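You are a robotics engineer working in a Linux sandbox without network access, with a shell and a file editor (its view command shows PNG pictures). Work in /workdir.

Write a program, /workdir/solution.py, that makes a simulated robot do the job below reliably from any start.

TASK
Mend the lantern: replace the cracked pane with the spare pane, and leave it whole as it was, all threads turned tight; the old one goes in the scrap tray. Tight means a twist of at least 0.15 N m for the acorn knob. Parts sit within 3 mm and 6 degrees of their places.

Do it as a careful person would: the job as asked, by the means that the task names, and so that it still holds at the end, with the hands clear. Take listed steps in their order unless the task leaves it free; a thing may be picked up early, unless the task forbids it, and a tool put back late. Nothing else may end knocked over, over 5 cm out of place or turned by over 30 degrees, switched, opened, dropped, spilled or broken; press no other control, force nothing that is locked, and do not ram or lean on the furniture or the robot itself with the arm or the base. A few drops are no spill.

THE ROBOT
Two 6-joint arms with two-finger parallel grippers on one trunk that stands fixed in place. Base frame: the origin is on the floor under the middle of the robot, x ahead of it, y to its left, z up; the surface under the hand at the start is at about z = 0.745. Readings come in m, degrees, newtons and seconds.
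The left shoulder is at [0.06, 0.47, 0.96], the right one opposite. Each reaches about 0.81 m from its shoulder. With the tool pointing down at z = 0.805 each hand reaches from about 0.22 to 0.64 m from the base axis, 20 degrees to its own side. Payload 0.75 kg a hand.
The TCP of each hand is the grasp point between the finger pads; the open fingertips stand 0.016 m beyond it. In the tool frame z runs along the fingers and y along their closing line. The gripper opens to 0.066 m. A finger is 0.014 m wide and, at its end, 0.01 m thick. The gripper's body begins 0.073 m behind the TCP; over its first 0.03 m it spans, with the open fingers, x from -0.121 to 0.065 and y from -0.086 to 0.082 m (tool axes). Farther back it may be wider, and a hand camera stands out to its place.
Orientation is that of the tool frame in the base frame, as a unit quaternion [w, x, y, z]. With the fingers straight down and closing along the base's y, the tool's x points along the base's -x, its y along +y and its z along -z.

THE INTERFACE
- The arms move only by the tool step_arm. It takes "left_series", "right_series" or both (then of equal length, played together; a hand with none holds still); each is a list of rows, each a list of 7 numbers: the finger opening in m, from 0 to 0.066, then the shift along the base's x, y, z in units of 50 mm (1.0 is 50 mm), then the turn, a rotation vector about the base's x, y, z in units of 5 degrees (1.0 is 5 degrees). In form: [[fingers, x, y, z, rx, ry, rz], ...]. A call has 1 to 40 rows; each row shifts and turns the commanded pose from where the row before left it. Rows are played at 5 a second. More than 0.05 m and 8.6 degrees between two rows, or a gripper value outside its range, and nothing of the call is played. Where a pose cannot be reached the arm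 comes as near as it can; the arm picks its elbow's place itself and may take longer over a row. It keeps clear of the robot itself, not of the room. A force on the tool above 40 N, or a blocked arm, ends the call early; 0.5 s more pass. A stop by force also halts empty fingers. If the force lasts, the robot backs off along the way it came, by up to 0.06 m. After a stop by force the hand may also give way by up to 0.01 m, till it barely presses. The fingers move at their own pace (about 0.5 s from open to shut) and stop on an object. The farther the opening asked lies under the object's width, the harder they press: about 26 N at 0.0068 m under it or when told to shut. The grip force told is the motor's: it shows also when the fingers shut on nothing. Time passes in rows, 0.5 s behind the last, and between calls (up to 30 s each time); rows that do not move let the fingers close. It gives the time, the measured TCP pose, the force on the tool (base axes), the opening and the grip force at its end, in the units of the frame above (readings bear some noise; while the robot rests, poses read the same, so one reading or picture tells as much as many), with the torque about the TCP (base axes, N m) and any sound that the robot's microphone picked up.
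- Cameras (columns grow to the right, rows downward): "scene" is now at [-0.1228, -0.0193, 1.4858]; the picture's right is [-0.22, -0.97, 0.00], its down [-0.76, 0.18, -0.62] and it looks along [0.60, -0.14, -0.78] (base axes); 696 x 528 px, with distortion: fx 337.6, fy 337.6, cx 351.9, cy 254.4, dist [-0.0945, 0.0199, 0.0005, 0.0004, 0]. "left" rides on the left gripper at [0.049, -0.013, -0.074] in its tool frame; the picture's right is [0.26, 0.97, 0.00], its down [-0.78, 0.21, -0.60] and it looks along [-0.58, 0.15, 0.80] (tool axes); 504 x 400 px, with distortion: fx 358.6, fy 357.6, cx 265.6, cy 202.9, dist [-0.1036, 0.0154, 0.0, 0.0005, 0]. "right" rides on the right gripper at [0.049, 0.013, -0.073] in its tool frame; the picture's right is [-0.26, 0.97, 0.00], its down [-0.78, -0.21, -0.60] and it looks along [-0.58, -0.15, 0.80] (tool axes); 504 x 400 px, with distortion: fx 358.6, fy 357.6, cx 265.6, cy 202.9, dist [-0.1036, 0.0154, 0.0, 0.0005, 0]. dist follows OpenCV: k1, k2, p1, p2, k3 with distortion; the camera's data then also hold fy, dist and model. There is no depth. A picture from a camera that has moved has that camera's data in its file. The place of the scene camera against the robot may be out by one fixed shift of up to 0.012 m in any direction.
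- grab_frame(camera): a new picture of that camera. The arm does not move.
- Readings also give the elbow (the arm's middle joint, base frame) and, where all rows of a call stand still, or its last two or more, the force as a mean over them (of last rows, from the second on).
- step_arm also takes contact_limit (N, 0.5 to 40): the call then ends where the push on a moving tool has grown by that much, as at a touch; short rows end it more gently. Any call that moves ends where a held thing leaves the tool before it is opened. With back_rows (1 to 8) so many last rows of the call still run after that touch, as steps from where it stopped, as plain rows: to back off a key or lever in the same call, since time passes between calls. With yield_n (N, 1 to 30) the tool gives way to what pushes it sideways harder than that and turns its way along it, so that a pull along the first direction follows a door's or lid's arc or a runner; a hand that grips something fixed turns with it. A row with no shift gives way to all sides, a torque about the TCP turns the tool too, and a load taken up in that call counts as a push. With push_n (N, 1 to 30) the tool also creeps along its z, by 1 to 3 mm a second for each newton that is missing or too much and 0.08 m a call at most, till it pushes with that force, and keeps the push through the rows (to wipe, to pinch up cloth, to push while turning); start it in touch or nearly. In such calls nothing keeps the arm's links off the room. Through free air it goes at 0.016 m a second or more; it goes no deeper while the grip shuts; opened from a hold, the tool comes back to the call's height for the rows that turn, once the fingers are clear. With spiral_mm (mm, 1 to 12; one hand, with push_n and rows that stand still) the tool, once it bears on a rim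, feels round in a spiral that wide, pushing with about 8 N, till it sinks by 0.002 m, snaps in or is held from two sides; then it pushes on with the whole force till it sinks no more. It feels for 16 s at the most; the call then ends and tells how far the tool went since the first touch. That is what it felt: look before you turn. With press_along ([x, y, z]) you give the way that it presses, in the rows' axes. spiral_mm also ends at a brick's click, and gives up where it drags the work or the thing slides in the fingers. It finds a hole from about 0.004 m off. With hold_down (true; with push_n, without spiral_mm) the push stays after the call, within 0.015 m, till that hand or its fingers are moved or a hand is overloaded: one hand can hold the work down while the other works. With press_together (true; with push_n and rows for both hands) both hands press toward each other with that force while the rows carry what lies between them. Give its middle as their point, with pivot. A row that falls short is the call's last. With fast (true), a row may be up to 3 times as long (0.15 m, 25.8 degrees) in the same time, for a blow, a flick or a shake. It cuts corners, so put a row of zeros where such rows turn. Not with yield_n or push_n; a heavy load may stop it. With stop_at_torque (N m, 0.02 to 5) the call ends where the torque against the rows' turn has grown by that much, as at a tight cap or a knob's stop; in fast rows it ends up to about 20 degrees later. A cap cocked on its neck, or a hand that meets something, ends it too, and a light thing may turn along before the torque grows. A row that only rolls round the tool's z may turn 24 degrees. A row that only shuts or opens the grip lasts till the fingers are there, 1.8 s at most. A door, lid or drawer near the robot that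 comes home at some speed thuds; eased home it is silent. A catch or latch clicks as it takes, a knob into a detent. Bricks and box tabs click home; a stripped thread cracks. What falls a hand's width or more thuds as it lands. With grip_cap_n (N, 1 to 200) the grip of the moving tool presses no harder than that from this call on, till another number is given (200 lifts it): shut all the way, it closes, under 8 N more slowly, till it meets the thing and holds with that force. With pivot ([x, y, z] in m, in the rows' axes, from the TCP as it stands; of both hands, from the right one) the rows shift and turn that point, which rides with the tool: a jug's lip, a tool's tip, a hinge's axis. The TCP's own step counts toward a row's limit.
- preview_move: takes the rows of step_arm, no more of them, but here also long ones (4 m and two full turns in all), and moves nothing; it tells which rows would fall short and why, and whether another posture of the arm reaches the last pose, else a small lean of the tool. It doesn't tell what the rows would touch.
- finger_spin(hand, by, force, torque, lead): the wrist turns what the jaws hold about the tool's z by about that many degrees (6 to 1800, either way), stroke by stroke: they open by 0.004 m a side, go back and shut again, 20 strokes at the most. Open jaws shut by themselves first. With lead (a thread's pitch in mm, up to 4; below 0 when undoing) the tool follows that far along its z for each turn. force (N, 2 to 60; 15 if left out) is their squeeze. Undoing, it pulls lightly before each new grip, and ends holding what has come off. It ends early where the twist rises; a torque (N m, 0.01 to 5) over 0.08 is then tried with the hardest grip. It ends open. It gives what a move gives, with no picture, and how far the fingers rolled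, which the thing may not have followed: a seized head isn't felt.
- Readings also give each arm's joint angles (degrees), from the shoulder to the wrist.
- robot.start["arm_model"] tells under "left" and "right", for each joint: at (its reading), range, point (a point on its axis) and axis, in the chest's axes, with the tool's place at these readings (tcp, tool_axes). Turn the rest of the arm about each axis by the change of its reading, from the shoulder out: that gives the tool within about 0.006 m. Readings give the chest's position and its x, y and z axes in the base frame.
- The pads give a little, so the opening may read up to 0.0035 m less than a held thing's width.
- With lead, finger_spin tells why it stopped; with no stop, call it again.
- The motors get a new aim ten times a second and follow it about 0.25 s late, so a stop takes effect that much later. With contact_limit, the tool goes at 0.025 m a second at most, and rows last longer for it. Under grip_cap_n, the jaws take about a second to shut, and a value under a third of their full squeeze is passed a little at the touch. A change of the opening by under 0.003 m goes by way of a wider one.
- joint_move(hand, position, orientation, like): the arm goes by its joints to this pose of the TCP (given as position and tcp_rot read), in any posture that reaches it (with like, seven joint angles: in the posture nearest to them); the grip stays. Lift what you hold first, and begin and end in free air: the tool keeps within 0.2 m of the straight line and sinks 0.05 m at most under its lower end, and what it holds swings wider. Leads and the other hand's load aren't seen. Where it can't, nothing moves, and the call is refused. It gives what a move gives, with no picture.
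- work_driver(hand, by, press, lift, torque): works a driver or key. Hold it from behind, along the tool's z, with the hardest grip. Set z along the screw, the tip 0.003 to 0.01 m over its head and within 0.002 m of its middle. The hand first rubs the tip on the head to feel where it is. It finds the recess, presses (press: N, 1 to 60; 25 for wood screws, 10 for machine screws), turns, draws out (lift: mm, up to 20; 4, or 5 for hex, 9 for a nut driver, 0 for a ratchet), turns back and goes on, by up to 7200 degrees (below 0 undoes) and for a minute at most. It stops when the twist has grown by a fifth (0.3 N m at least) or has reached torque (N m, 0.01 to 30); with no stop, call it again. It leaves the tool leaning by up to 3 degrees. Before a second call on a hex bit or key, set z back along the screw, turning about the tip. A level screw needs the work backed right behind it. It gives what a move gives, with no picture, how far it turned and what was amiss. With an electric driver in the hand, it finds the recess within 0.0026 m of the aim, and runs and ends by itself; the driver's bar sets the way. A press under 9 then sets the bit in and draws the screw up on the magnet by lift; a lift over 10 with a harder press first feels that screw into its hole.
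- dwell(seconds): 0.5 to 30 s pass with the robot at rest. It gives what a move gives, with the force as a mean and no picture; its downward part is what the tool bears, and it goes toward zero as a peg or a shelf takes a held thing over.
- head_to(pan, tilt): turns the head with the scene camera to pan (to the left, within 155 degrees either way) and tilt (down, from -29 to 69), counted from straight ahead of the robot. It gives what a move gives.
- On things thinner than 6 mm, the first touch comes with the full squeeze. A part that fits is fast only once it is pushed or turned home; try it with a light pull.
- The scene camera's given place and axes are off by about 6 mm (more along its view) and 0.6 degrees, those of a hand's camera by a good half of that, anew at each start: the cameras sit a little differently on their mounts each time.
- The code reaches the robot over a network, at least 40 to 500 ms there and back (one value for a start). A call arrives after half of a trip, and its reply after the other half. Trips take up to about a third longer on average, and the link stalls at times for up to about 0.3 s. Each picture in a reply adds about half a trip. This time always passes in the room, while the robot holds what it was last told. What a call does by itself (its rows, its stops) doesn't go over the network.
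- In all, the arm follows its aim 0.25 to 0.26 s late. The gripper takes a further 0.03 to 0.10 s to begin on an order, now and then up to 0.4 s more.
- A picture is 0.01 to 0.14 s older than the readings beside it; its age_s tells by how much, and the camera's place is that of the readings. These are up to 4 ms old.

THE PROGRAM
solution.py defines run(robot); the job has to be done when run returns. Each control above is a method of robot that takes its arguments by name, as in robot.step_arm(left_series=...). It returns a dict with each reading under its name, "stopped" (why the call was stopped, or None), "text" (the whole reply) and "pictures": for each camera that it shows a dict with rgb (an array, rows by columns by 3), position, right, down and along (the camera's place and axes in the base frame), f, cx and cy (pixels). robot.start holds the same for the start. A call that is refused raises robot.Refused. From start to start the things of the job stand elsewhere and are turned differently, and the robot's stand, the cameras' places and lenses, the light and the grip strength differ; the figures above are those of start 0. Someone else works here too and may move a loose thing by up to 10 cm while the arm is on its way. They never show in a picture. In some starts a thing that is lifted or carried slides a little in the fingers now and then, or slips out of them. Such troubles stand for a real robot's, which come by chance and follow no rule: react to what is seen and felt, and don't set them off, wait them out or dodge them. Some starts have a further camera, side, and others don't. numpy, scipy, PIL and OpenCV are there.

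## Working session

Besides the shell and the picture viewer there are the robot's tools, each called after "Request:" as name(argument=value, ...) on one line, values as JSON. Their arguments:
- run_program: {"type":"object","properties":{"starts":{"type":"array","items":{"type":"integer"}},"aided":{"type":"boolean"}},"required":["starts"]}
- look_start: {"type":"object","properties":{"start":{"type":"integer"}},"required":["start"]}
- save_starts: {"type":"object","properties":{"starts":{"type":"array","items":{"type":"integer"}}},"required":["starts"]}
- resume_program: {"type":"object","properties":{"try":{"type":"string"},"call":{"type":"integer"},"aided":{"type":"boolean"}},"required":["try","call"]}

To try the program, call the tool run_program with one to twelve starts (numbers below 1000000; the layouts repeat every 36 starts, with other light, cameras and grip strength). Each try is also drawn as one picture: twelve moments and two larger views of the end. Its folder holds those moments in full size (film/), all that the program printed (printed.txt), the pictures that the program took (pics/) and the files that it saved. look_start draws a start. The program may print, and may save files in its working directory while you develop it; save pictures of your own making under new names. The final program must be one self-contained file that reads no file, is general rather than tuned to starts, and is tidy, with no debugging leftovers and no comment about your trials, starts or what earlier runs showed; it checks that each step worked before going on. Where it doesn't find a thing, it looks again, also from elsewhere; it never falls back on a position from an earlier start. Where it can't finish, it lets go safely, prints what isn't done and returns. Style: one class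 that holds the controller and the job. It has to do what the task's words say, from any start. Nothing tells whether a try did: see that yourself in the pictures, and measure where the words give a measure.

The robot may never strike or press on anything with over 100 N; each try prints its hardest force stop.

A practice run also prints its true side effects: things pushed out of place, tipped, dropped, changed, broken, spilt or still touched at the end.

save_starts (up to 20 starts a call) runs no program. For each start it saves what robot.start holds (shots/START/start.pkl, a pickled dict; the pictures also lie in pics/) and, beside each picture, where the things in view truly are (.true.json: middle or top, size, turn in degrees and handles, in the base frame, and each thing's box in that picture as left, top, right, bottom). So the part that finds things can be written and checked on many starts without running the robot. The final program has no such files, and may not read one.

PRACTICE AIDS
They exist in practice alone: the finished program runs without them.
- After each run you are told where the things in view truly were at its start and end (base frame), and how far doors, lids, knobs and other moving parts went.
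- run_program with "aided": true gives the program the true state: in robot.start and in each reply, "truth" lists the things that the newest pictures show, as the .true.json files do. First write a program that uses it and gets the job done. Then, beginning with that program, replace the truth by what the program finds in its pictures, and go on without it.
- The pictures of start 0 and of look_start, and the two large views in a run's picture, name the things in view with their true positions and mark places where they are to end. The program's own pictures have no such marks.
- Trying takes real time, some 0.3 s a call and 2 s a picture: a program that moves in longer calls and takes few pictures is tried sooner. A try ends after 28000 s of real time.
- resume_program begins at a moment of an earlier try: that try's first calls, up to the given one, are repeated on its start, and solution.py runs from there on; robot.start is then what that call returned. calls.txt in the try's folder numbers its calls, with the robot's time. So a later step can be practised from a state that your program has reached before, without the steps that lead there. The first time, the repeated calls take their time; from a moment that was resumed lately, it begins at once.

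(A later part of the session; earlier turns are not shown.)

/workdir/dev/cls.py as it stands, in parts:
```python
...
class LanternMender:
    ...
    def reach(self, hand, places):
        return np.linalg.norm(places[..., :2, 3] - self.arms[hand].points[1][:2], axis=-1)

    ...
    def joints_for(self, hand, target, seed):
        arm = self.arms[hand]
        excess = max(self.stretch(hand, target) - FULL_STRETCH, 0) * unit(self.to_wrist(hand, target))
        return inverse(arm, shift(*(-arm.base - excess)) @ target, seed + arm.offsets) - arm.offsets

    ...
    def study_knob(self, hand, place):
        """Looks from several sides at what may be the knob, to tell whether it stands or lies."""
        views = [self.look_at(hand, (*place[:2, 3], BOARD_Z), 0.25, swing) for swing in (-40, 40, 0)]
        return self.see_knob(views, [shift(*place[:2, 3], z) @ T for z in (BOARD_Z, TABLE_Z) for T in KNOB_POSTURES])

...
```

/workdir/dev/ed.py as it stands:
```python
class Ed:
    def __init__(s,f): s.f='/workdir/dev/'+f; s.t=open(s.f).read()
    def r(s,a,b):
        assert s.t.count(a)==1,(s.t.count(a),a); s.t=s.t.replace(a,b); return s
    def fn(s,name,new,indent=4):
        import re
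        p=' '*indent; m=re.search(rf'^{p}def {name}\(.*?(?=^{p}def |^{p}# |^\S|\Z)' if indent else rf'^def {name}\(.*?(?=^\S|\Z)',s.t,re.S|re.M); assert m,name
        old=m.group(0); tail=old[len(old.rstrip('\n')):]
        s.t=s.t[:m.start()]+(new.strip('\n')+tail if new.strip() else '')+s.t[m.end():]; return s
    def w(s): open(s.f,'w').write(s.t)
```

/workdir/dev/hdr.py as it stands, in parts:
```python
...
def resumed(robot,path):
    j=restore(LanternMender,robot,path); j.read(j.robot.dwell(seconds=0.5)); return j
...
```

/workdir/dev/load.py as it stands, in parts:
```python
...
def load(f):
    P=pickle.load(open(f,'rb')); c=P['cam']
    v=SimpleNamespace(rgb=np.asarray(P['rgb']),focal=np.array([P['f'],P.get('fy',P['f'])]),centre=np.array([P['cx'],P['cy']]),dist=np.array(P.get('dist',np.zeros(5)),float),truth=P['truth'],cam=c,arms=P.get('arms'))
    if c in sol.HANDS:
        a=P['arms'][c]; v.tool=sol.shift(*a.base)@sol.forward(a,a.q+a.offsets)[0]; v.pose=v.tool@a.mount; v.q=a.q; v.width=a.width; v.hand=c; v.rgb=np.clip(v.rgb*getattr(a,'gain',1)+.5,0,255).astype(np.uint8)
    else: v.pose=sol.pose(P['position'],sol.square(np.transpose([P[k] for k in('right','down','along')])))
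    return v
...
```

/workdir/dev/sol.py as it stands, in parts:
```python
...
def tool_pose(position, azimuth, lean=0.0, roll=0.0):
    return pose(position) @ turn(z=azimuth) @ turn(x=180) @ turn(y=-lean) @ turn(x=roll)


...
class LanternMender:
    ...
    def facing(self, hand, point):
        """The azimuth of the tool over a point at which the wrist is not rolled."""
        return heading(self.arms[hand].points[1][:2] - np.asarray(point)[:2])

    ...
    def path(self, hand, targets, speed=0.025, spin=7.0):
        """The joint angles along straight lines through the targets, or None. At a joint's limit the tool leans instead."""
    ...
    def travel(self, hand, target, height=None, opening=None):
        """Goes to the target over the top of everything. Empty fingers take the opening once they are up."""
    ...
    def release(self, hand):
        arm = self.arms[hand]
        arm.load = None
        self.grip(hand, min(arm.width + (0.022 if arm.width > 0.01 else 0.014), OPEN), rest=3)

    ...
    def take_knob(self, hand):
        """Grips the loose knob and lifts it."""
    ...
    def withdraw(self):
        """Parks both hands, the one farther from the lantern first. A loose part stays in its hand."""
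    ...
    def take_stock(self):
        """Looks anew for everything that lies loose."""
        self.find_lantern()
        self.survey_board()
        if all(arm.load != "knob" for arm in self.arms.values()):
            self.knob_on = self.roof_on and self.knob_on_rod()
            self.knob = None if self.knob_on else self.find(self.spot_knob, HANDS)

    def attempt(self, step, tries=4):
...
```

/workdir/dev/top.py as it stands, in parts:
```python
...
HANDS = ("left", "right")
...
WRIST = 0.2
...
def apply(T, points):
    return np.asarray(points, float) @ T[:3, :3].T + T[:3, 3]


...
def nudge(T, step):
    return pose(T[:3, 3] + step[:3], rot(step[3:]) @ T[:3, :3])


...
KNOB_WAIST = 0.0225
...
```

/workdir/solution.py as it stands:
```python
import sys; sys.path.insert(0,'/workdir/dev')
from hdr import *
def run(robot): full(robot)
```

```bash
cd /workdir; dev/tt 043_start13 186 200 knob | cut -c1-100; dev/rg 043_start13 186 192 100; echo; dev/tt 043_start13 315 580 knob | cut -c1-100 | head -8;  dev/rg 043_start13 316 321 100 | grep '>' ; dev/rg 043_start13 543 546 100; dev/rg 043_start13 566 580 100 | grep '>'; echo; dev/tt 043_start18 250 420 roof | cut -c1-100 | tail -8; dev/rg 043_start18 384 388 100; echo; dev/tt 043_start14 335 450 spare | tail -7; dev/rg 043_start14 340 355 100 | grep '>'
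```

```text
186 step knob [388, 32, 939] y-97.0 t1
187 step knob [388, 32, 944] y-97.0 t2
189 step knob [388, 31, 935] y-90.0 t0
#186 L 2 p=390.2 31.8 946.1 F=0 -0 -2 Tz=-0.01 w=23.5 gf=17
#187 L 2 p=390.0 32.0 951.0 F=-3 4 -4 Tz=0.02 w=23.5 gf=17
#188 pic left
  > knob_holds = False
#189 L 2 p=389.8 32.1 961.1 F=-3 4 -2 Tz=0.01 w=18.3 gf=0
#190 pic left
  > knob_holds = False
#191 L 2 grip_cap_n=200 p=390.7 32.4 966.5 F=6 -7 4 Tz=-0.04 w=0.0 gf=23 stopped in row 1 (left hand
!! remove_knob #191 Setback('stopped in row 1 (left hand): the held thing left the tool; the command
remove knob: stopped in row 1 (left hand): the held thing left the tool; the commanded pose is now t
#192 L 3 p=390.7 32.4 966.4 F=5 -6 3 Tz=0.02 w=13.7 gf=0

315 step knob [357, 216, 770] y-136.0 t0
544 step knob [347, 159, 770] y-140.0 t0
  > study_knob = [355.8 216.6 756.2 y0.0 t0.0]
#543 R 12 p=309.9 -332.9 1029.9 F=-4 -2 -4 Tz=0.04 w=65.8 gf=0
  > inspect = ([-1.2 -0.5 -0.4 -0.1 -0.5 -0.6] -0.002528)
== fit_roof #475-543 cpu 4s L [384.9 30.0 754.0 y-121.4 t0.0]
  > knob_grasp = [355.8 216.6 778.7 y139.4 t0.0]
#544 L 15 p=358.4 219.9 821.8 F=1 -1 3 Tz=-0.01 w=50.0 gf=0
#545 pic left
!! fit_knob #545 Setback('the knob has moved') @ take_knob < fit_knob
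fit knob: the knob has moved
#546 R 2 p=310.7 -332.7 1030.7 F=-2 -2 -2 Tz=0.01 w=65.8 gf=0
  > knob_on_rod = False
  > study_knob = [344.5 159.9 755.5 y0.0 t0.0]
  > knob_grasp = [344.5 159.9 778.0 y-107.5 t0.0]

250 step roof [487, 154, 779] y-117.0 t0
386 step roof [488, 124, 779] y-118.0 t0
#384 L 6 p=371.0 14.9 949.9 F=-0 0 3 Tz=0.01 w=66.2 gf=0
#385 pic left
#386 L 17 p=486.7 156.3 857.9 F=1 -1 2 Tz=-0.06 w=50.0 gf=0
#387 pic left
!! fit_roof #387 Setback('the roof has moved') @ approach_roof < take_roof < fit_roof
fit roof: the roof has moved
#388 R 2 p=293.3 -334.3 1043.1 F=3 2 -1 Tz=0.0 w=65.4 gf=0

437 step pane [338, 40, 814] y-118.0 t1
438 step pane [339, 40, 814] y-118.0 t0
443 step pane [338, 40, 814] y-118.0 t0
444 step pane [337, 42, 814] y-118.0 t0
446 step pane [336, 44, 817] y-118.0 t1
447 step pane [337, 41, 826] y-118.0 t0
449 step pane [337, 41, 814] y-118.0 t0
  > see_slot = [339.8 38.4 816.2 y-117.5 t0.4]
```

```bash
cd /workdir; cp dev/sol.py solution.py; cp dev/sol.py dev/sol_v5.py; grep -c . solution.py; grep -n "open(\|pickle\|truth" solution.py
```

```text
1403
```

Request:
run_program(starts=[57,58])

```text
start 57: the program ran to its end; ended at 1090 s after 699 calls; force stops 0; side effects: none; picture: runs/044_start57/film.png
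truly, at the start (base frame, m): lantern frame middle [0.416, 0.096, 0.838], turned -101.0 degrees; spare pane middle [0.45, -0.127, 0.8], turned -93.0 degrees; yellow pane middle [0.409, 0.057, 0.814], turned -11.0 degrees; blue pane middle [0.423, 0.134, 0.814], turned 169.0 degrees; toadstool roof middle [0.416, 0.096, 0.887], turned -101.0 degrees; acorn knob middle [0.416, 0.096, 0.928], turned -101.0 degrees; cracked pane middle [0.377, 0.103, 0.814], turned -101.0 degrees; scrap tray top [0.325, -0.185, 0.758], turned -93.0 degrees; scrap tray middle [0.325, -0.185, 0.763], turned -93.0 degrees; lantern project board middle [0.42, -0.01, 0.756], turned -93.0 degrees; folded green t-shirt middle [0.407, 0.455, 0.776], turned -89.0 degrees; folded green t-shirt middle [0.417, 0.459, 0.755], turned -91.0 degrees; lantern leaflet middle [0.73, -0.22, 0.878], turned -87.0 degrees
truly, at the end (base frame, m): lantern frame middle [0.417, 0.095, 0.838], turned -104.0 degrees; spare pane middle [0.379, 0.105, 0.814], turned -104.0 degrees; blue pane middle [0.426, 0.133, 0.814], turned 166.0 degrees; toadstool roof middle [0.417, 0.095, 0.887], turned -104.0 degrees; acorn knob middle [0.417, 0.095, 0.928], turned -151.0 degrees; cracked pane middle [0.32, -0.194, 0.759], turned 162.0 degrees; scrap tray top [0.325, -0.185, 0.758], turned -93.0 degrees; folded green t-shirt middle [0.407, 0.455, 0.776], turned -89.0 degrees; scrap tray middle [0.325, -0.185, 0.763], turned -93.0 degrees; purple t-shirt middle [0.431, -0.488, 0.783]; folded green t-shirt middle [0.417, 0.459, 0.755], turned -91.0 degrees; laundry tray middle [0.427, -0.48, 0.772], turned -90.0 degrees; sign letter a middle [0.287, 0.647, 0.751], turned -70.0 degrees; lantern project board middle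 [0.42, -0.01, 0.756], turned -93.0 degrees
fit knob: stopped in row 13 (left hand): the held thing left the tool; the commanded pose is now the measured one
The lantern is mended.

start 58: the program ran to its end; ended at 1014 s after 592 calls; force stops 0; side effects: none; picture: runs/044_start58/film.png
truly, at the start (base frame, m): lantern frame middle [0.358, 0.068, 0.838], turned -68.0 degrees; spare pane middle [0.452, -0.097, 0.8], turned -87.0 degrees; toadstool roof middle [0.358, 0.068, 0.887], turned -68.0 degrees; acorn knob middle [0.358, 0.068, 0.928], turned -68.0 degrees; cracked pane middle [0.322, 0.054, 0.814], turned -68.0 degrees; scrap tray top [0.334, -0.169, 0.758], turned -87.0 degrees; scrap tray middle [0.334, -0.169, 0.763], turned -87.0 degrees; lantern project board middle [0.409, 0.016, 0.756], turned -87.0 degrees; folded green t-shirt middle [0.407, 0.455, 0.776], turned -89.0 degrees; folded green t-shirt middle [0.417, 0.459, 0.755], turned -91.0 degrees
truly, at the end (base frame, m): lantern frame middle [0.361, 0.071, 0.838], turned -63.0 degrees; spare pane middle [0.326, 0.053, 0.814], turned -64.0 degrees; toadstool roof middle [0.361, 0.07, 0.887], turned -63.0 degrees; acorn knob middle [0.361, 0.071, 0.928], turned 173.0 degrees; cracked pane middle [0.324, -0.168, 0.759], turned -83.0 degrees; scrap tray top [0.333, -0.169, 0.758], turned -87.0 degrees; folded green t-shirt middle [0.407, 0.455, 0.776], turned -89.0 degrees; scrap tray middle [0.333, -0.169, 0.763], turned -87.0 degrees; purple t-shirt middle [0.431, -0.488, 0.783]; folded green t-shirt middle [0.417, 0.459, 0.755], turned -91.0 degrees; laundry tray middle [0.427, -0.48, 0.772], turned -90.0 degrees; sign letter a middle [0.287, 0.647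, 0.751], turned -70.0 degrees; half moon middle [0.372, 0.653, 0.751], turned -65.0 degrees
The lantern is mended.
```

View /workdir/runs/044_start57/film.png

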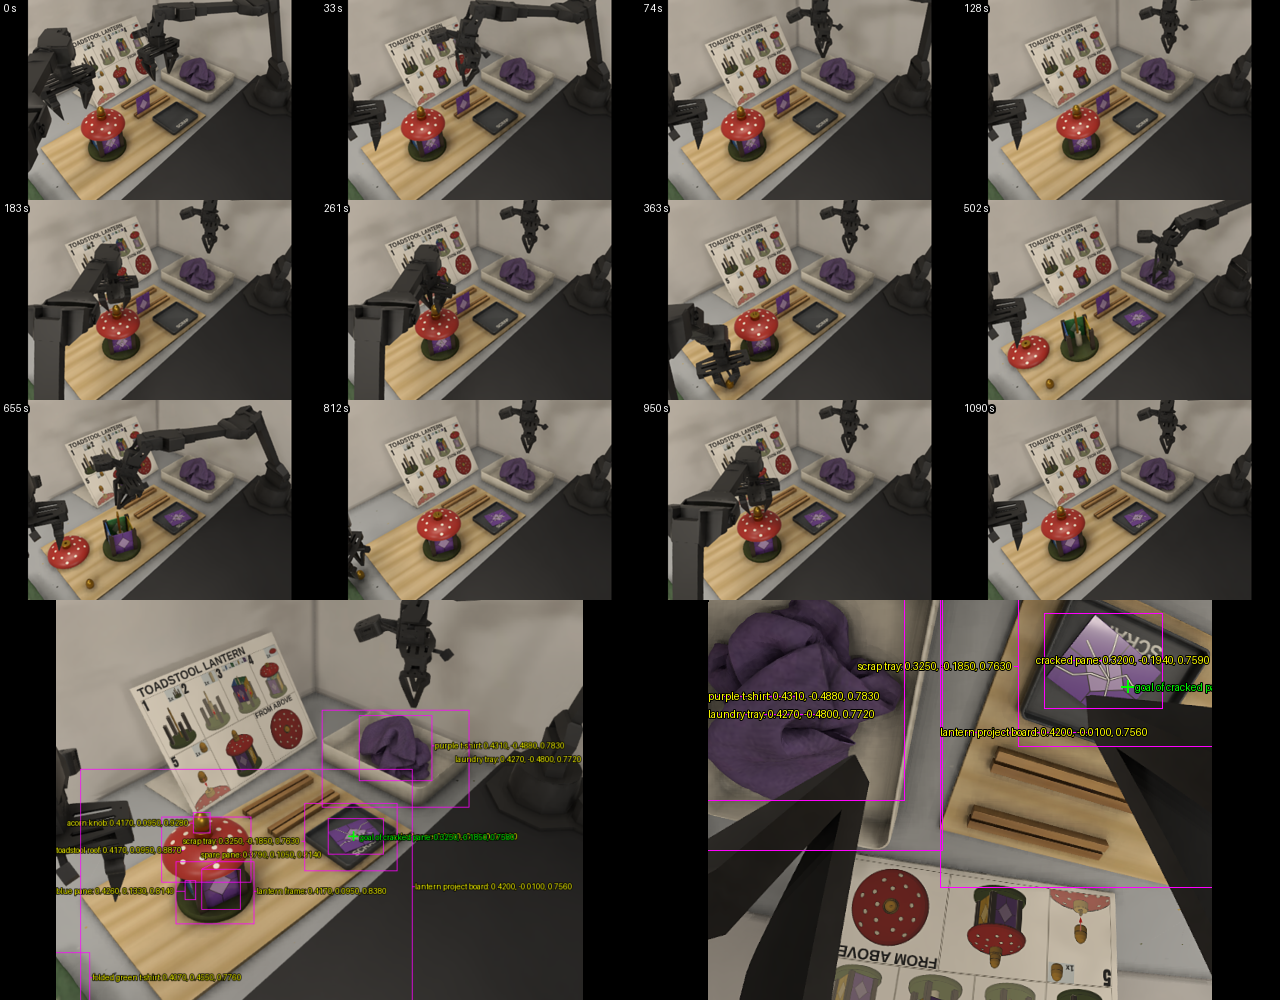

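```bash
cd /workdir; ls runs/044_start57; ls runs/044_start57/pics | wc -l; head -5 runs/044_start57/calls.txt | cut -c1-200; grep -n "left the tool" runs/044_start57/calls.txt | cut -c1-200
```

```text
calls.txt
film
film.png
pics
printed.txt
solution.py
234
1 0.9 s joint_move
2 3.4 s step_arm
3 4.4 s joint_move
4 7.7 s step_arm
5 7.8 s grab_frame
```

```bash
cd /workdir/runs/044_start57; awk '$2>745 && $2<880 && /grab/ {printf "%s:%s ", $1, $2}' calls.txt; echo; ls pics | grep png | sed -n '72,105p' | tr '\n' ' '
```

```text
504:762.4 507:768.4 509:770.8 512:776.2 514:778.6 517:785.1 520:790.9 522:794.9 524:798.9 526:801.7 529:810.2 535:815.9 546:834.3 560:856.8 564:860.9 569:866.4 
420_left.png 457_left.png 459_left.png 480_right.png 482_right.png 485_left.png 487_left.png 489_left.png 491_left.png 493_left.png 504_left.png 506_left.png 520_left.png 523_left.png 526_right.png 530_left.png 534_left.png 554_left.png 557_left.png 560_left.png 563_right.png 565_right.png 568_left.png 571_left.png 573_left.png 575_left.png 577_left.png 580_left.png 587_left.png 598_left.png 613_left.png 617_left.png 622_left.png 630_left.png 
```

```bash
cd /workdir/runs/044_start57; grep -c grab calls.txt; ls pics | grep png | wc -l; ls pics | grep png | sed -n '106,120p' | tr '\n' ' '; python3 - <<'E'
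import cv2,numpy as np,glob
calls=[int(l.split()[0]) for l in open('calls.txt') if 'grab' in l]
fs=sorted(glob.glob('pics/*.png'),key=lambda f:int(f.split('/')[1].split('_')[0]))
fs=[f for f in fs if not f.startswith('pics/000')]
print(len(calls),len(fs))
pick=[f for c,f in zip(calls,fs) if 517<=c<=569][:12]; print(pick)
ims=[cv2.resize(cv2.imread(f),(378,300)) for f in pick]; ims+=[ims[0]*0]*(12-len(ims))
cv2.imwrite('/workdir/dev/a.png',np.vstack([np.hstack(ims[i:i+4]) for i in (0,4,8)]))
E
```

```text
113
117
646_left.png 656_left.png 666_left.png 680_left.png 695_left.png 706_left.png 720_left.png 738_right.png 741_left.png 743_left.png 750_left.png 755_left.png 113 113
['pics/568_left.png', 'pics/571_left.png', 'pics/573_left.png', 'pics/575_left.png', 'pics/577_left.png', 'pics/580_left.png', 'pics/587_left.png', 'pics/598_left.png', 'pics/613_left.png', 'pics/617_left.png', 'pics/622_left.png']
```

View /workdir/dev/a.png

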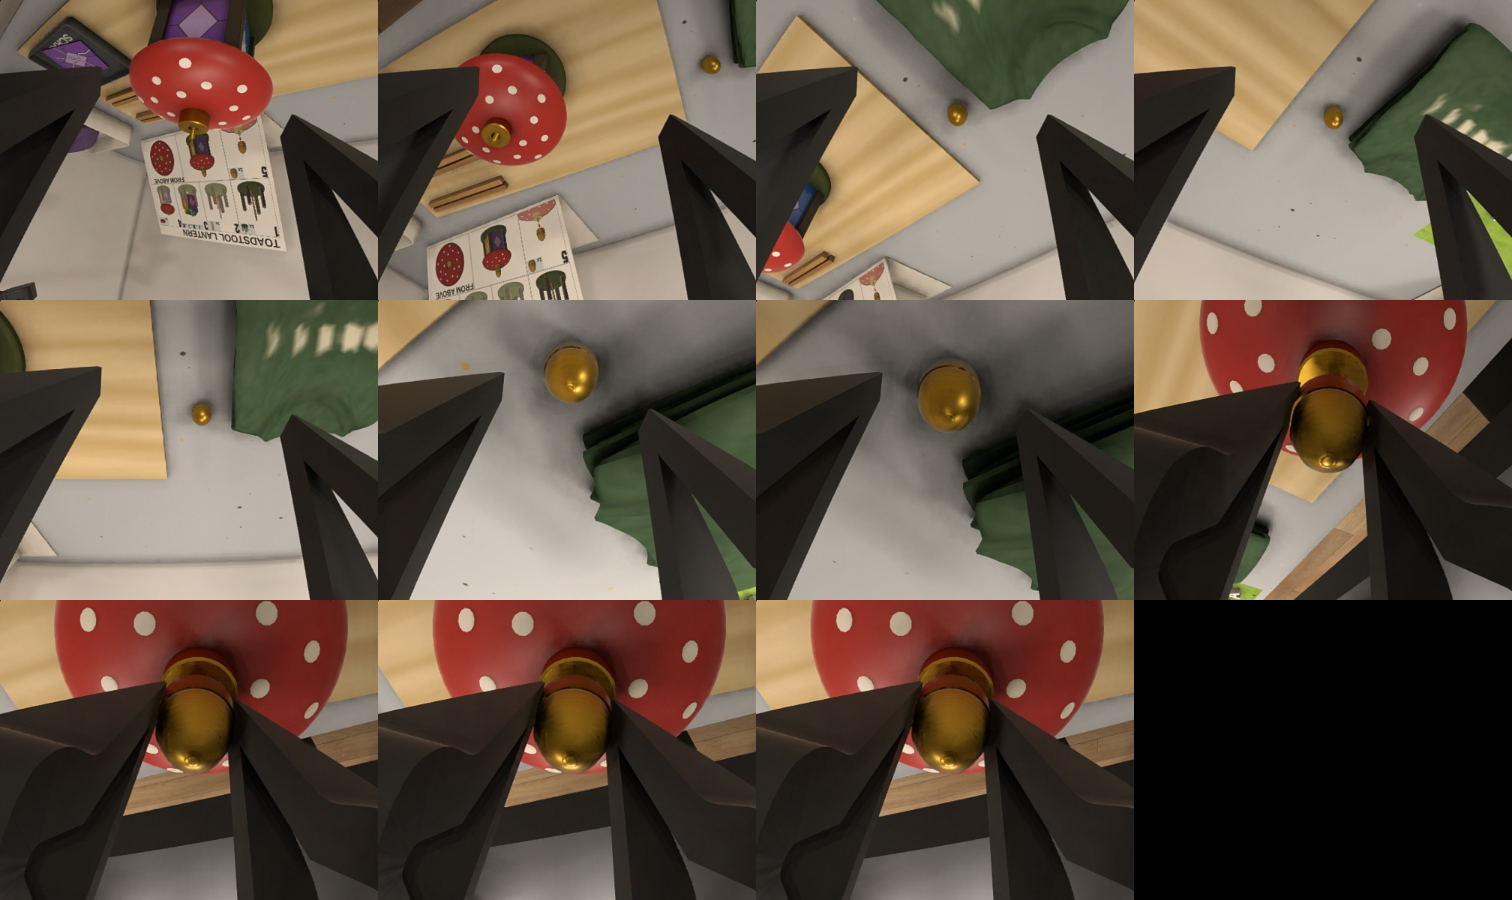

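```bash
cd /workdir; cat > solution.py <<'E'
import sys; sys.path.insert(0,'/workdir/dev')
from hdr import *
def run(robot):
    j=resumed(robot,'/workdir/runs/042_start14/state_remove_knob_77.pkl')
    for a in j.arms.values(): a.gain=np.ones(3)
    a=j.arms['left']; a.aim=a.q; a.slack=np.zeros(6); a.opening=0; a.load='knob'; j.knob_on=False
    for drop in [(0.5,0.16,0.80,60,40),(0.33,0.16,0.80,-70,-30),(0.52,0.03,0.80,-40,40),(0.45,0.2,0.80,130,40),None]:
        j.withdraw(); j.take_stock()
        if not j.attempt(j.remove_knob) or drop is None: break
        j.take_knob('left')
        x,y,z,sw,lean=drop
        j.travel('left',tool_pose((x,y,z+0.03),j.facing('left',(x,y))+sw,lean*1.3 if lean>0 else lean*1.6))
        j.release('left'); j.robot.dwell(seconds=2)
E
grep -c . solution.py
```

```text
13
```

Request:
resume_program(try="042_start14", call=197, aided=true)

```text
start 14: the program crashed; ended at 419 s after 42 calls; force stops 0; side effects: lantern knob on the floor; picture: runs/045_start14/film.png
truly, at the start (base frame, m): lantern frame middle [0.419, 0.078, 0.838], turned -61.0 degrees; spare pane middle [0.492, -0.172, 0.8], turned -90.0 degrees; green pane middle [0.453, 0.097, 0.814], turned 119.0 degrees; blue pane middle [0.4, 0.112, 0.814], turned -151.0 degrees; toadstool roof middle [0.419, 0.078, 0.887], turned -61.0 degrees; acorn knob middle [0.419, 0.078, 0.928], turned -61.0 degrees; cracked pane middle [0.385, 0.059, 0.814], turned -61.0 degrees; scrap tray top [0.374, -0.128, 0.758], turned -170.0 degrees; scrap tray middle [0.374, -0.128, 0.763], turned -170.0 degrees; lantern project board middle [0.456, -0.057, 0.756], turned -90.0 degrees; folded green t-shirt middle [0.457, 0.405, 0.776], turned -89.0 degrees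; folded green t-shirt middle [0.467, 0.409, 0.755], turned -91.0 degrees
truly, at the end (base frame, m): lantern frame middle [0.377, 0.029, 0.838], turned -112.0 degrees; spare pane middle [0.492, -0.173, 0.8], turned -90.0 degrees; green pane middle [0.413, 0.015, 0.814], turned 68.0 degrees; blue pane middle [0.391, 0.065, 0.814], turned 158.0 degrees; toadstool roof middle [0.377, 0.029, 0.887], turned -112.0 degrees; acorn knob middle [0.03, 0.34, 0.016], turned 154.0 degrees; cracked pane middle [0.34, 0.043, 0.814], turned -112.0 degrees; scrap tray top [0.374, -0.128, 0.758], turned -170.0 degrees; folded green t-shirt middle [0.457, 0.405, 0.776], turned -89.0 degrees; folded green t-shirt middle [0.467, 0.409, 0.755], turned -91.0 degrees; sign letter a middle [0.337, 0.597, 0.751], turned -70.0 degrees; half moon middle [0.422, 0.603, 0.751], turned -65.0 degrees
Traceback (most recent call last):
  File "solution.py", line 8, in run
    j.withdraw(); j.take_stock()
                  ~~~~~~~~~~~~^^
  File "/workdir/dev/hdr.py", line 15, in g
    try: f(s)
         ~^^^
  File "/workdir/dev/sol.py", line 1601, in take_stock
    self.knob = None if self.knob_on else self.find(self.spot_knob, HANDS)
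                                          ~~~~~~~~~^^^^^^^^^^^^^^^^^^^^^^^
  File "/workdir/dev/sol.py", line 873, in find
    found = spot(self.look_at(hand, (x, y * side, BOARD_Z + 0.03), 0.42, swing * side))
  File "/workdir/dev/sol.py", line 940, in spot_knob
    knob = self.study_knob(view.hand, place) if score > 0.48 and not behind and min(self.reach(hand, place) for hand in HANDS) < 0.75 else None
           ~~~~~~~~~~~~~~~^^^^^^^^^^^^^^^^^^
  File "/workdir/dev/proxy.py", line 45, in g
    try: r=f(*a,**k)
           ~^^^^^^^^
  File "/workdir/dev/sol.py", line 932, in study_knob
    views = [self.look_at(hand, (*place[:2, 3], BOARD_Z), 0.25, swing) for swing in (-40, 40, 0)]
             ~~~~~~~~~~~~^^^^^^^^^^^^^^^^^^^^^^^^^^^^^^^^^^^^^^^^^^^^^
  File "/workdir/dev/sol.py", line 865, in look_at
    self.travel(hand, target, opening=OPEN)
    ~~~~~~~~~~~^^^^^^^^^^^^^^^^^^^^^^^^^^^^
  File "/workdir/dev/sol.py", line 687, in travel
    self.move(hand, *self.route(hand, target, height))
    ~~~~~~~~~^^^^^^^^^^^^^^^^^^^^^^^^^^^^^^^^^^^^^^^^^
  File "/workdir/dev/sol.py", line 672, in move
    self.play(hand, aims)
    ~~~~~~~~~^^^^^^^^^^^^
  File "/workdir/dev/sol.py", line 630, in play
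    raise Setback(reply["stopped"] or "the arm fell short of its aim")
sol.Setback: the arm fell short of its aim
```

```bash
cd /workdir; grep -h '^==\|^!!\|  > \|  ! \|TRUE\|thud' runs/045*/trace.txt | sed -E 's/TRUE.*(acorn knob[^|]*).*/TRUE \1/; s/TRUE lantern.*/TRUE -/' | cut -c1-130
```

```text
#78 344.8 L dwellseconds=0.5 p=354.6 121.8 994.8 F=-4 5 -1 Tz=-0.01 w=0.4 gf=22 heard: thud
  > knob_on_rod = False
  ! study_knob: Setback('the arm fell short of its aim')
!! take_stock #119 Setback('the arm fell short of its aim') @ play < move < travel < look_at < study_knob < g < spot_knob < find <
   TRUE acorn knob [30, 340, 16] y154.0 t0
```

```bash
cd /workdir; tail -22 runs/045*/trace.txt | cut -c1-260 | grep -v TRUE
```

```text
  > knob_on_rod = False
#102 387.4 L 10 p=315.6 187.1 1066.4 F=-3 4 -3 Tz=0.04 w=66.1 gf=0 
#103 pic left
#104 390.3 L 9 p=321.9 51.8 1060.7 F=-5 7 -3 Tz=0.0 w=66.1 gf=0 
#105 pic left
#106 393.8 L 12 p=178.0 198.9 1072.5 F=2 -5 2 Tz=0.0 w=66.1 gf=0 
#107 pic left
#108 396.7 L 9 p=309.2 229.6 1068.2 F=-3 3 -2 Tz=0.02 w=66.1 gf=0 
#109 pic left
#110 400.7 L 15 p=262.4 153.8 1067.8 F=-2 4 -2 Tz=0.03 w=66.1 gf=0 
#111 pic left
#112 404.0 L 11 p=441.9 227.1 1068.2 F=-6 4 -3 Tz=-0.04 w=66.1 gf=0 
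#113 pic left
#114 407.2 L 11 p=300.1 328.8 1041.9 F=4 -3 2 Tz=-0.03 w=66.1 gf=0 
#115 410.0 R 10 p=311.1 -187.7 1081.3 F=-4 -4 -4 Tz=0.02 w=65.8 gf=0 
#116 pic right
#117 412.9 R 9 p=316.8 -57.6 1075.7 F=-5 -9 -5 Tz=0.0 w=65.8 gf=0 
#118 pic right
#119 418.9 R 23 p=-68.4 69.9 1004.0 F=6 -8 -2 Tz=0.12 w=65.8 gf=0 right hand out of reach, approached as far as the arm can: row 18 (row 18: the arm would meet the robot's body; short by 0.006 m and 1.0 degrees) | the right forearm leant on something, up to 10
  ! study_knob: Setback('the arm fell short of its aim')
!! take_stock #119 Setback('the arm fell short of its aim') @ play < move < travel < look_at < study_knob < g < spot_knob < find < take_stock
```

```bash
cd /workdir; grep -h '^#119' runs/045*/trace.txt | cut -c230-500; grep -l "leant\|out of reach" runs/04[0-3]*/trace.txt; python3 - <<'E'
import pickle,glob,numpy as np
from scipy.spatial.transform import Rotation as R
P=[]
for d in glob.glob('/workdir/runs/04[0-3]*'):
    f=open(d+'/calls.pkl','rb')
    while True:
        try: n,name,k,r=pickle.load(f)
        except EOFError: break
        for h in('left','right'):
            if h+'_series' in k:
                w,x,y,z=r[h+'_tcp_rot']; p=np.array(r[h+'_position']); wr=p-0.2*R.from_quat([x,y,z,w]).as_matrix()[:,2]; P.append([*p,*wr,h=='left'])
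P=np.array(P)
print('tcp x min',np.sort(P[:,0])[:5].round(3),'wrist x',np.sort(P[:,3])[:5].round(3)); print(P[np.argsort(P[:,3])[:4]].round(3)); print('wrist from axis',np.sort(np.hypot(P[:,3],P[:,4]))[:4].round(3))
E
```

```text
rm leant on something, up to 10 N
tcp x min [0.156 0.168 0.17  0.17  0.17 ] wrist x [0.087 0.089 0.09  0.09  0.094]
[[0.168 0.16  0.961 0.087 0.211 1.136 1.   ]
 [0.17  0.16  0.962 0.089 0.211 1.137 1.   ]
 [0.171 0.16  0.962 0.09  0.211 1.137 1.   ]
 [0.17  0.158 0.962 0.09  0.211 1.137 1.   ]]
wrist from axis [0.12  0.123 0.125 0.125]
```

```bash
cd /workdir/dev; cat > e.py <<'E'
from ed import Ed
t=Ed('top.py'); t.r('"knob": 0.995','"knob": 0.972').w()
c=Ed('cls.py')
c.r('''                q = self.joints_for(hand, nudge(here, step * i / count), path[-1])
                if (q < low)''','''                T = nudge(here, step * i / count)
                if step[0] < 0 and min(T[0, 3], apply(T, (0, 0, -WRIST))[0] + 0.05) < TRUNK_X:
                    return None
                q = self.joints_for(hand, T, path[-1])
                if (q < low)''')
c.r('''            knob = self.study_knob(view.hand, place) if score > 0.48 and not behind and min(self.reach(hand, place) for hand in HANDS) < 0.75 else None
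''','''            within_reach = place[0, 3] > TRUNK_X + 0.07 and self.reach(view.hand, place) < 0.66
            knob = self.study_knob(view.hand, place) if score > 0.48 and within_reach and not behind else None
''')
c.r('KNOB_SEAT + KNOB_WAIST + 0.045)','KNOB_SEAT + KNOB_WAIST + 0.035)')
c.r('except (Setback, self.robot.Refused) as trouble','except (Setback, ValueError, cv2.error, self.robot.Refused) as trouble')
c.w()
Ed('top.py').r('TABLE_Z = 0.745\n','TABLE_Z = 0.745\nTRUNK_X = 0.12\n').w()
E
python3 e.py; ./mk; cd ..; cat > solution.py <<'E'
import sys; sys.path.insert(0,'/workdir/dev')
from hdr import *
def run(robot):
    j=resumed(robot,'/workdir/runs/043_start14/state_remove_roof_185.pkl')
    for x,y,sw,h in [(0.5,0.17,40,'left'),(0.36,0.19,-120,'left'),(0.56,0.03,0,'left'),(0.45,0.28,130,'left')]:
        j.take_knob('left')
        j.travel('left',tool_pose((x,y,0.80),j.facing('left',(x,y))+sw,50))
        j.release('left'); j.robot.dwell(seconds=2)
        j.withdraw(); j.take_stock()
        if not j.attempt(j.remove_knob): break
E
```

```text
(no output)
```

Request:
resume_program(try="043_start14", call=185, aided=true)

```text
start 14: the program ran to its end; ended at 1013 s after 394 calls; force stops 1, the hardest at 40 N; side effects: lantern knob is still touched; picture: runs/046_start14/film.png
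truly, at the start (base frame, m): lantern frame middle [0.419, 0.078, 0.838], turned -61.0 degrees; spare pane middle [0.492, -0.172, 0.8], turned -90.0 degrees; green pane middle [0.453, 0.097, 0.814], turned 119.0 degrees; blue pane middle [0.4, 0.112, 0.814], turned -151.0 degrees; toadstool roof middle [0.419, 0.078, 0.887], turned -61.0 degrees; acorn knob middle [0.419, 0.078, 0.928], turned -61.0 degrees; cracked pane middle [0.385, 0.059, 0.814], turned -61.0 degrees; scrap tray top [0.374, -0.128, 0.758], turned -170.0 degrees; scrap tray middle [0.374, -0.128, 0.763], turned -170.0 degrees; lantern project board middle [0.456, -0.057, 0.756], turned -90.0 degrees; folded green t-shirt middle [0.457, 0.405, 0.776], turned -89.0 degrees; folded green t-shirt middle [0.467, 0.409, 0.755], turned -91.0 degrees
truly, at the end (base frame, m): lantern frame middle [0.379, 0.021, 0.838], turned -118.0 degrees; spare pane middle [0.491, -0.174, 0.8], turned -90.0 degrees; blue pane middle [0.397, 0.055, 0.814], turned 152.0 degrees; toadstool roof middle [0.379, 0.021, 0.887], turned -119.0 degrees; acorn knob middle [0.333, 0.198, 0.794], turned -120.0 degrees; scrap tray top [0.374, -0.129, 0.758], turned -170.0 degrees; folded green t-shirt middle [0.457, 0.405, 0.776], turned -89.0 degrees; folded green t-shirt middle [0.467, 0.409, 0.755], turned -91.0 degrees; lantern project board middle [0.457, -0.059, 0.756], turned -90.0 degrees; scrap tray middle [0.374, -0.129, 0.763], turned -170.0 degrees; purple t-shirt middle [0.481, -0.538, 0.783]; laundry tray middle [0.477, -0.53, 0.772], turned -90.0 degrees
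```

```bash
cd /workdir; cat > dev/ev <<'E'
#!/bin/bash
# usage: ev RUN name : events with the true pose of one thing
grep -h '^==\|^!!\|  > \|  ! \|TRUE\|thud\|leant' /workdir/runs/$1*/trace.txt | sed -E "s/TRUE.*($2[^|]*).*/TRUE \1/; s/TRUE lantern.*/TRUE -/" | cut -c1-${3:-130}
E
chmod +x dev/ev; dev/ev 046 "acorn knob"
```

```text
  > knob_grasp = [338.3 196.6 779.0 y150.5 t0.0]
  > knob_on_rod = False
  > study_knob = [511.9 179.1 768.6 y15.0 t88.0]
== take_stock #203-228 cpu 4s L [377.9 22.7 754.0 y-119.0 t0.0]
   TRUE acorn knob [496, 175, 766] y91.0 t93 
  > knob_grasp = [492.3 173.8 772.5 y15.0 t32.0]
!! remove_knob #246 Setback('stopped in row 1 (left hand): the force on the tool passed its limit at 40 N (the readings are from a
   TRUE acorn knob [496, 180, 766] y90.0 t93 
  > knob_on_rod = False
  > study_knob = [512.4 181.7 768.7 y-0.0 t88.0]
== take_stock #253-278 cpu 4s L [378.6 22.1 754.0 y-119.1 t0.0]
   TRUE acorn knob [496, 180, 766] y90.0 t93 
  > knob_grasp = [492.2 181.7 772.5 y-0.0 t32.0]
  > parking_spots = ([350.0 190.0 754.0 y0.0 t0.0] [490.0 165.0 754.0 y0.0 t0.0])
  > study_knob = [350.8 189.4 756.4 y0.0 t0.0]
== remove_knob #278-312 cpu 2s L [378.6 22.1 754.0 y-119.1 t0.0]
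   TRUE acorn knob [351, 189, 770] y159.0 t0 
  > knob_grasp = [350.8 189.4 778.9 y151.0 t0.0]
  > knob_on_rod = False
  > study_knob = [348.8 205.4 769.1 y165.0 t88.0]
== take_stock #328-353 cpu 4s L [380.5 21.0 754.0 y-119.1 t0.0]
   TRUE acorn knob [365, 201, 766] y-107.0 t93 
  > knob_grasp = [368.4 200.2 773.0 y165.0 t32.0]
!! remove_knob #362 Setback('the hand meets something on its way') @ align < settle < take_knob < stand_knob < remove_knob
   TRUE acorn knob [365, 201, 766] y-107.0 t93 
  > knob_on_rod = False
  > study_knob = [348.5 205.7 769.4 y165.0 t88.0]
== take_stock #368-393 cpu 4s L [380.1 21.4 754.0 y-119.2 t0.0]
   TRUE acorn knob [365, 201, 766] y-107.0 t93 
  > knob_grasp = [368.0 200.5 773.3 y165.0 t32.0]
!! remove_knob #404 Setback('the hand meets something on its way') @ align < settle < take_knob < stand_knob < remove_knob
   TRUE acorn knob [365, 201, 766] y-107.0 t93 
  > knob_on_rod = False
  > study_knob = [349.1 205.0 769.3 y165.0 t88.0]
== take_stock #410-435 cpu 3s L [380.2 20.9 754.0 y-119.2 t0.0]
   TRUE acorn knob [365, 201, 766] y-107.0 t93 
  > knob_grasp = [365.5 200.6 775.8 y165.0 t0.0]
  > parking_spots = ([340.0 190.0 754.0 y0.0 t0.0] [495.0 160.0 754.0 y0.0 t0.0])
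!! remove_knob #451 Setback('stopped in row 8 (left hand): the held thing left the tool; the commanded pose is now the measured on
   TRUE acorn knob [295, 288, 757] y-97.0 t93 
  > knob_on_rod = False
  > study_knob = [277.8 289.2 761.1 y180.0 t88.0]
== take_stock #458-487 cpu 5s L [380.7 20.9 754.0 y-119.2 t0.0]
   TRUE acorn knob [295, 288, 757] y-97.0 t93 
  > knob_grasp = [294.8 289.2 767.6 y180.0 t0.0]
  > parking_spots = ([340.0 190.0 754.0 y0.0 t0.0] [495.0 155.0 754.0 y0.0 t0.0])
  > study_knob = [319.8 203.7 770.2 y150.0 t88.0]
  > knob_grasp = [334.5 195.2 776.7 y150.0 t0.0]
  > parking_spots = ([340.0 190.0 754.0 y0.0 t0.0] [495.0 155.0 754.0 y0.0 t0.0])
  > study_knob = [318.6 203.9 769.6 y150.0 t88.0]
  > knob_grasp = [333.4 195.4 776.1 y150.0 t0.0]
  > parking_spots = ([340.0 190.0 754.0 y0.0 t0.0] [495.0 155.0 754.0 y0.0 t0.0])
  > study_knob = [320.0 203.2 769.2 y150.0 t88.0]
  > knob_grasp = [334.7 194.7 775.7 y150.0 t0.0]
!! remove_knob #579 Setback('the knob does not stand up') @ stand_knob < remove_knob
   TRUE acorn knob [333, 198, 794] y-120.0 t94 
```

```bash
cd /workdir; ls; ls dev; wc -l dev/top.py dev/cls.py; cat dev/mk; cat solution.py
```

```text
dev
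pics
runs
shots
solution.py
start0
__pycache__
a.png
b.png
ba0.py
ba1.pkl
ba1.py
ba2.py
cls.py
cls_v4.py
core.py
crop.py
dots1.npy
e.py
e1.py
ed.py
err.py
err1.pkl
err19.pkl
err2.py
err26.pkl
err3.pkl
err3.py
err4.py
err5.py
ev
fing.py
fing2.py
h.py
hdr.py
id1.py
load.py
maps.py
mk
plot.py
proxy.py
rg
roof.py
sheet.py
sm
sol.py
sol_v1.py
sol_v2.py
sol_v3.py
sol_v5.py
stub_full.py
t1.py
t10.py
t11.py
t12.py
t13.py
t14.py
t15.py
t16.py
t17.py
t18.py
t19.py
t2.py
t20.py
t21.py
t22.py
t23.py
t24.py
t25.py
t26.py
t27.py
t28.py
t29.py
t3.py
t30.py
t31.py
t32.py
t33.py
t34.py
t35.py
t36.py
t37.py
t38.py
t39.py
t4.py
t40.py
t5.py
t6.py
t7.py
t8.py
t9.py
tab.py
top.py
top_v4.py
tr
tt
u1.py
u2.py
u3.py
u4.py
u5.py
u6.py
u7.py
u8.py
v.py
  545 dev/top.py
 1108 dev/cls.py
 1653 total
#!/bin/bash
cat /workdir/dev/top.py /workdir/dev/cls.py > /workdir/dev/sol.py; cd /workdir/dev; python3 -c "import sol"; python3 -m pyflakes sol.py 2>/dev/null
import sys; sys.path.insert(0,'/workdir/dev')
from hdr import *
def run(robot):
    j=resumed(robot,'/workdir/runs/043_start14/state_remove_roof_185.pkl')
    for x,y,sw,h in [(0.5,0.17,40,'left'),(0.36,0.19,-120,'left'),(0.56,0.03,0,'left'),(0.45,0.28,130,'left')]:
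        j.take_knob('left')
        j.travel('left',tool_pose((x,y,0.80),j.facing('left',(x,y))+sw,50))
        j.release('left'); j.robot.dwell(seconds=2)
        j.withdraw(); j.take_stock()
        if not j.attempt(j.remove_knob): break
```

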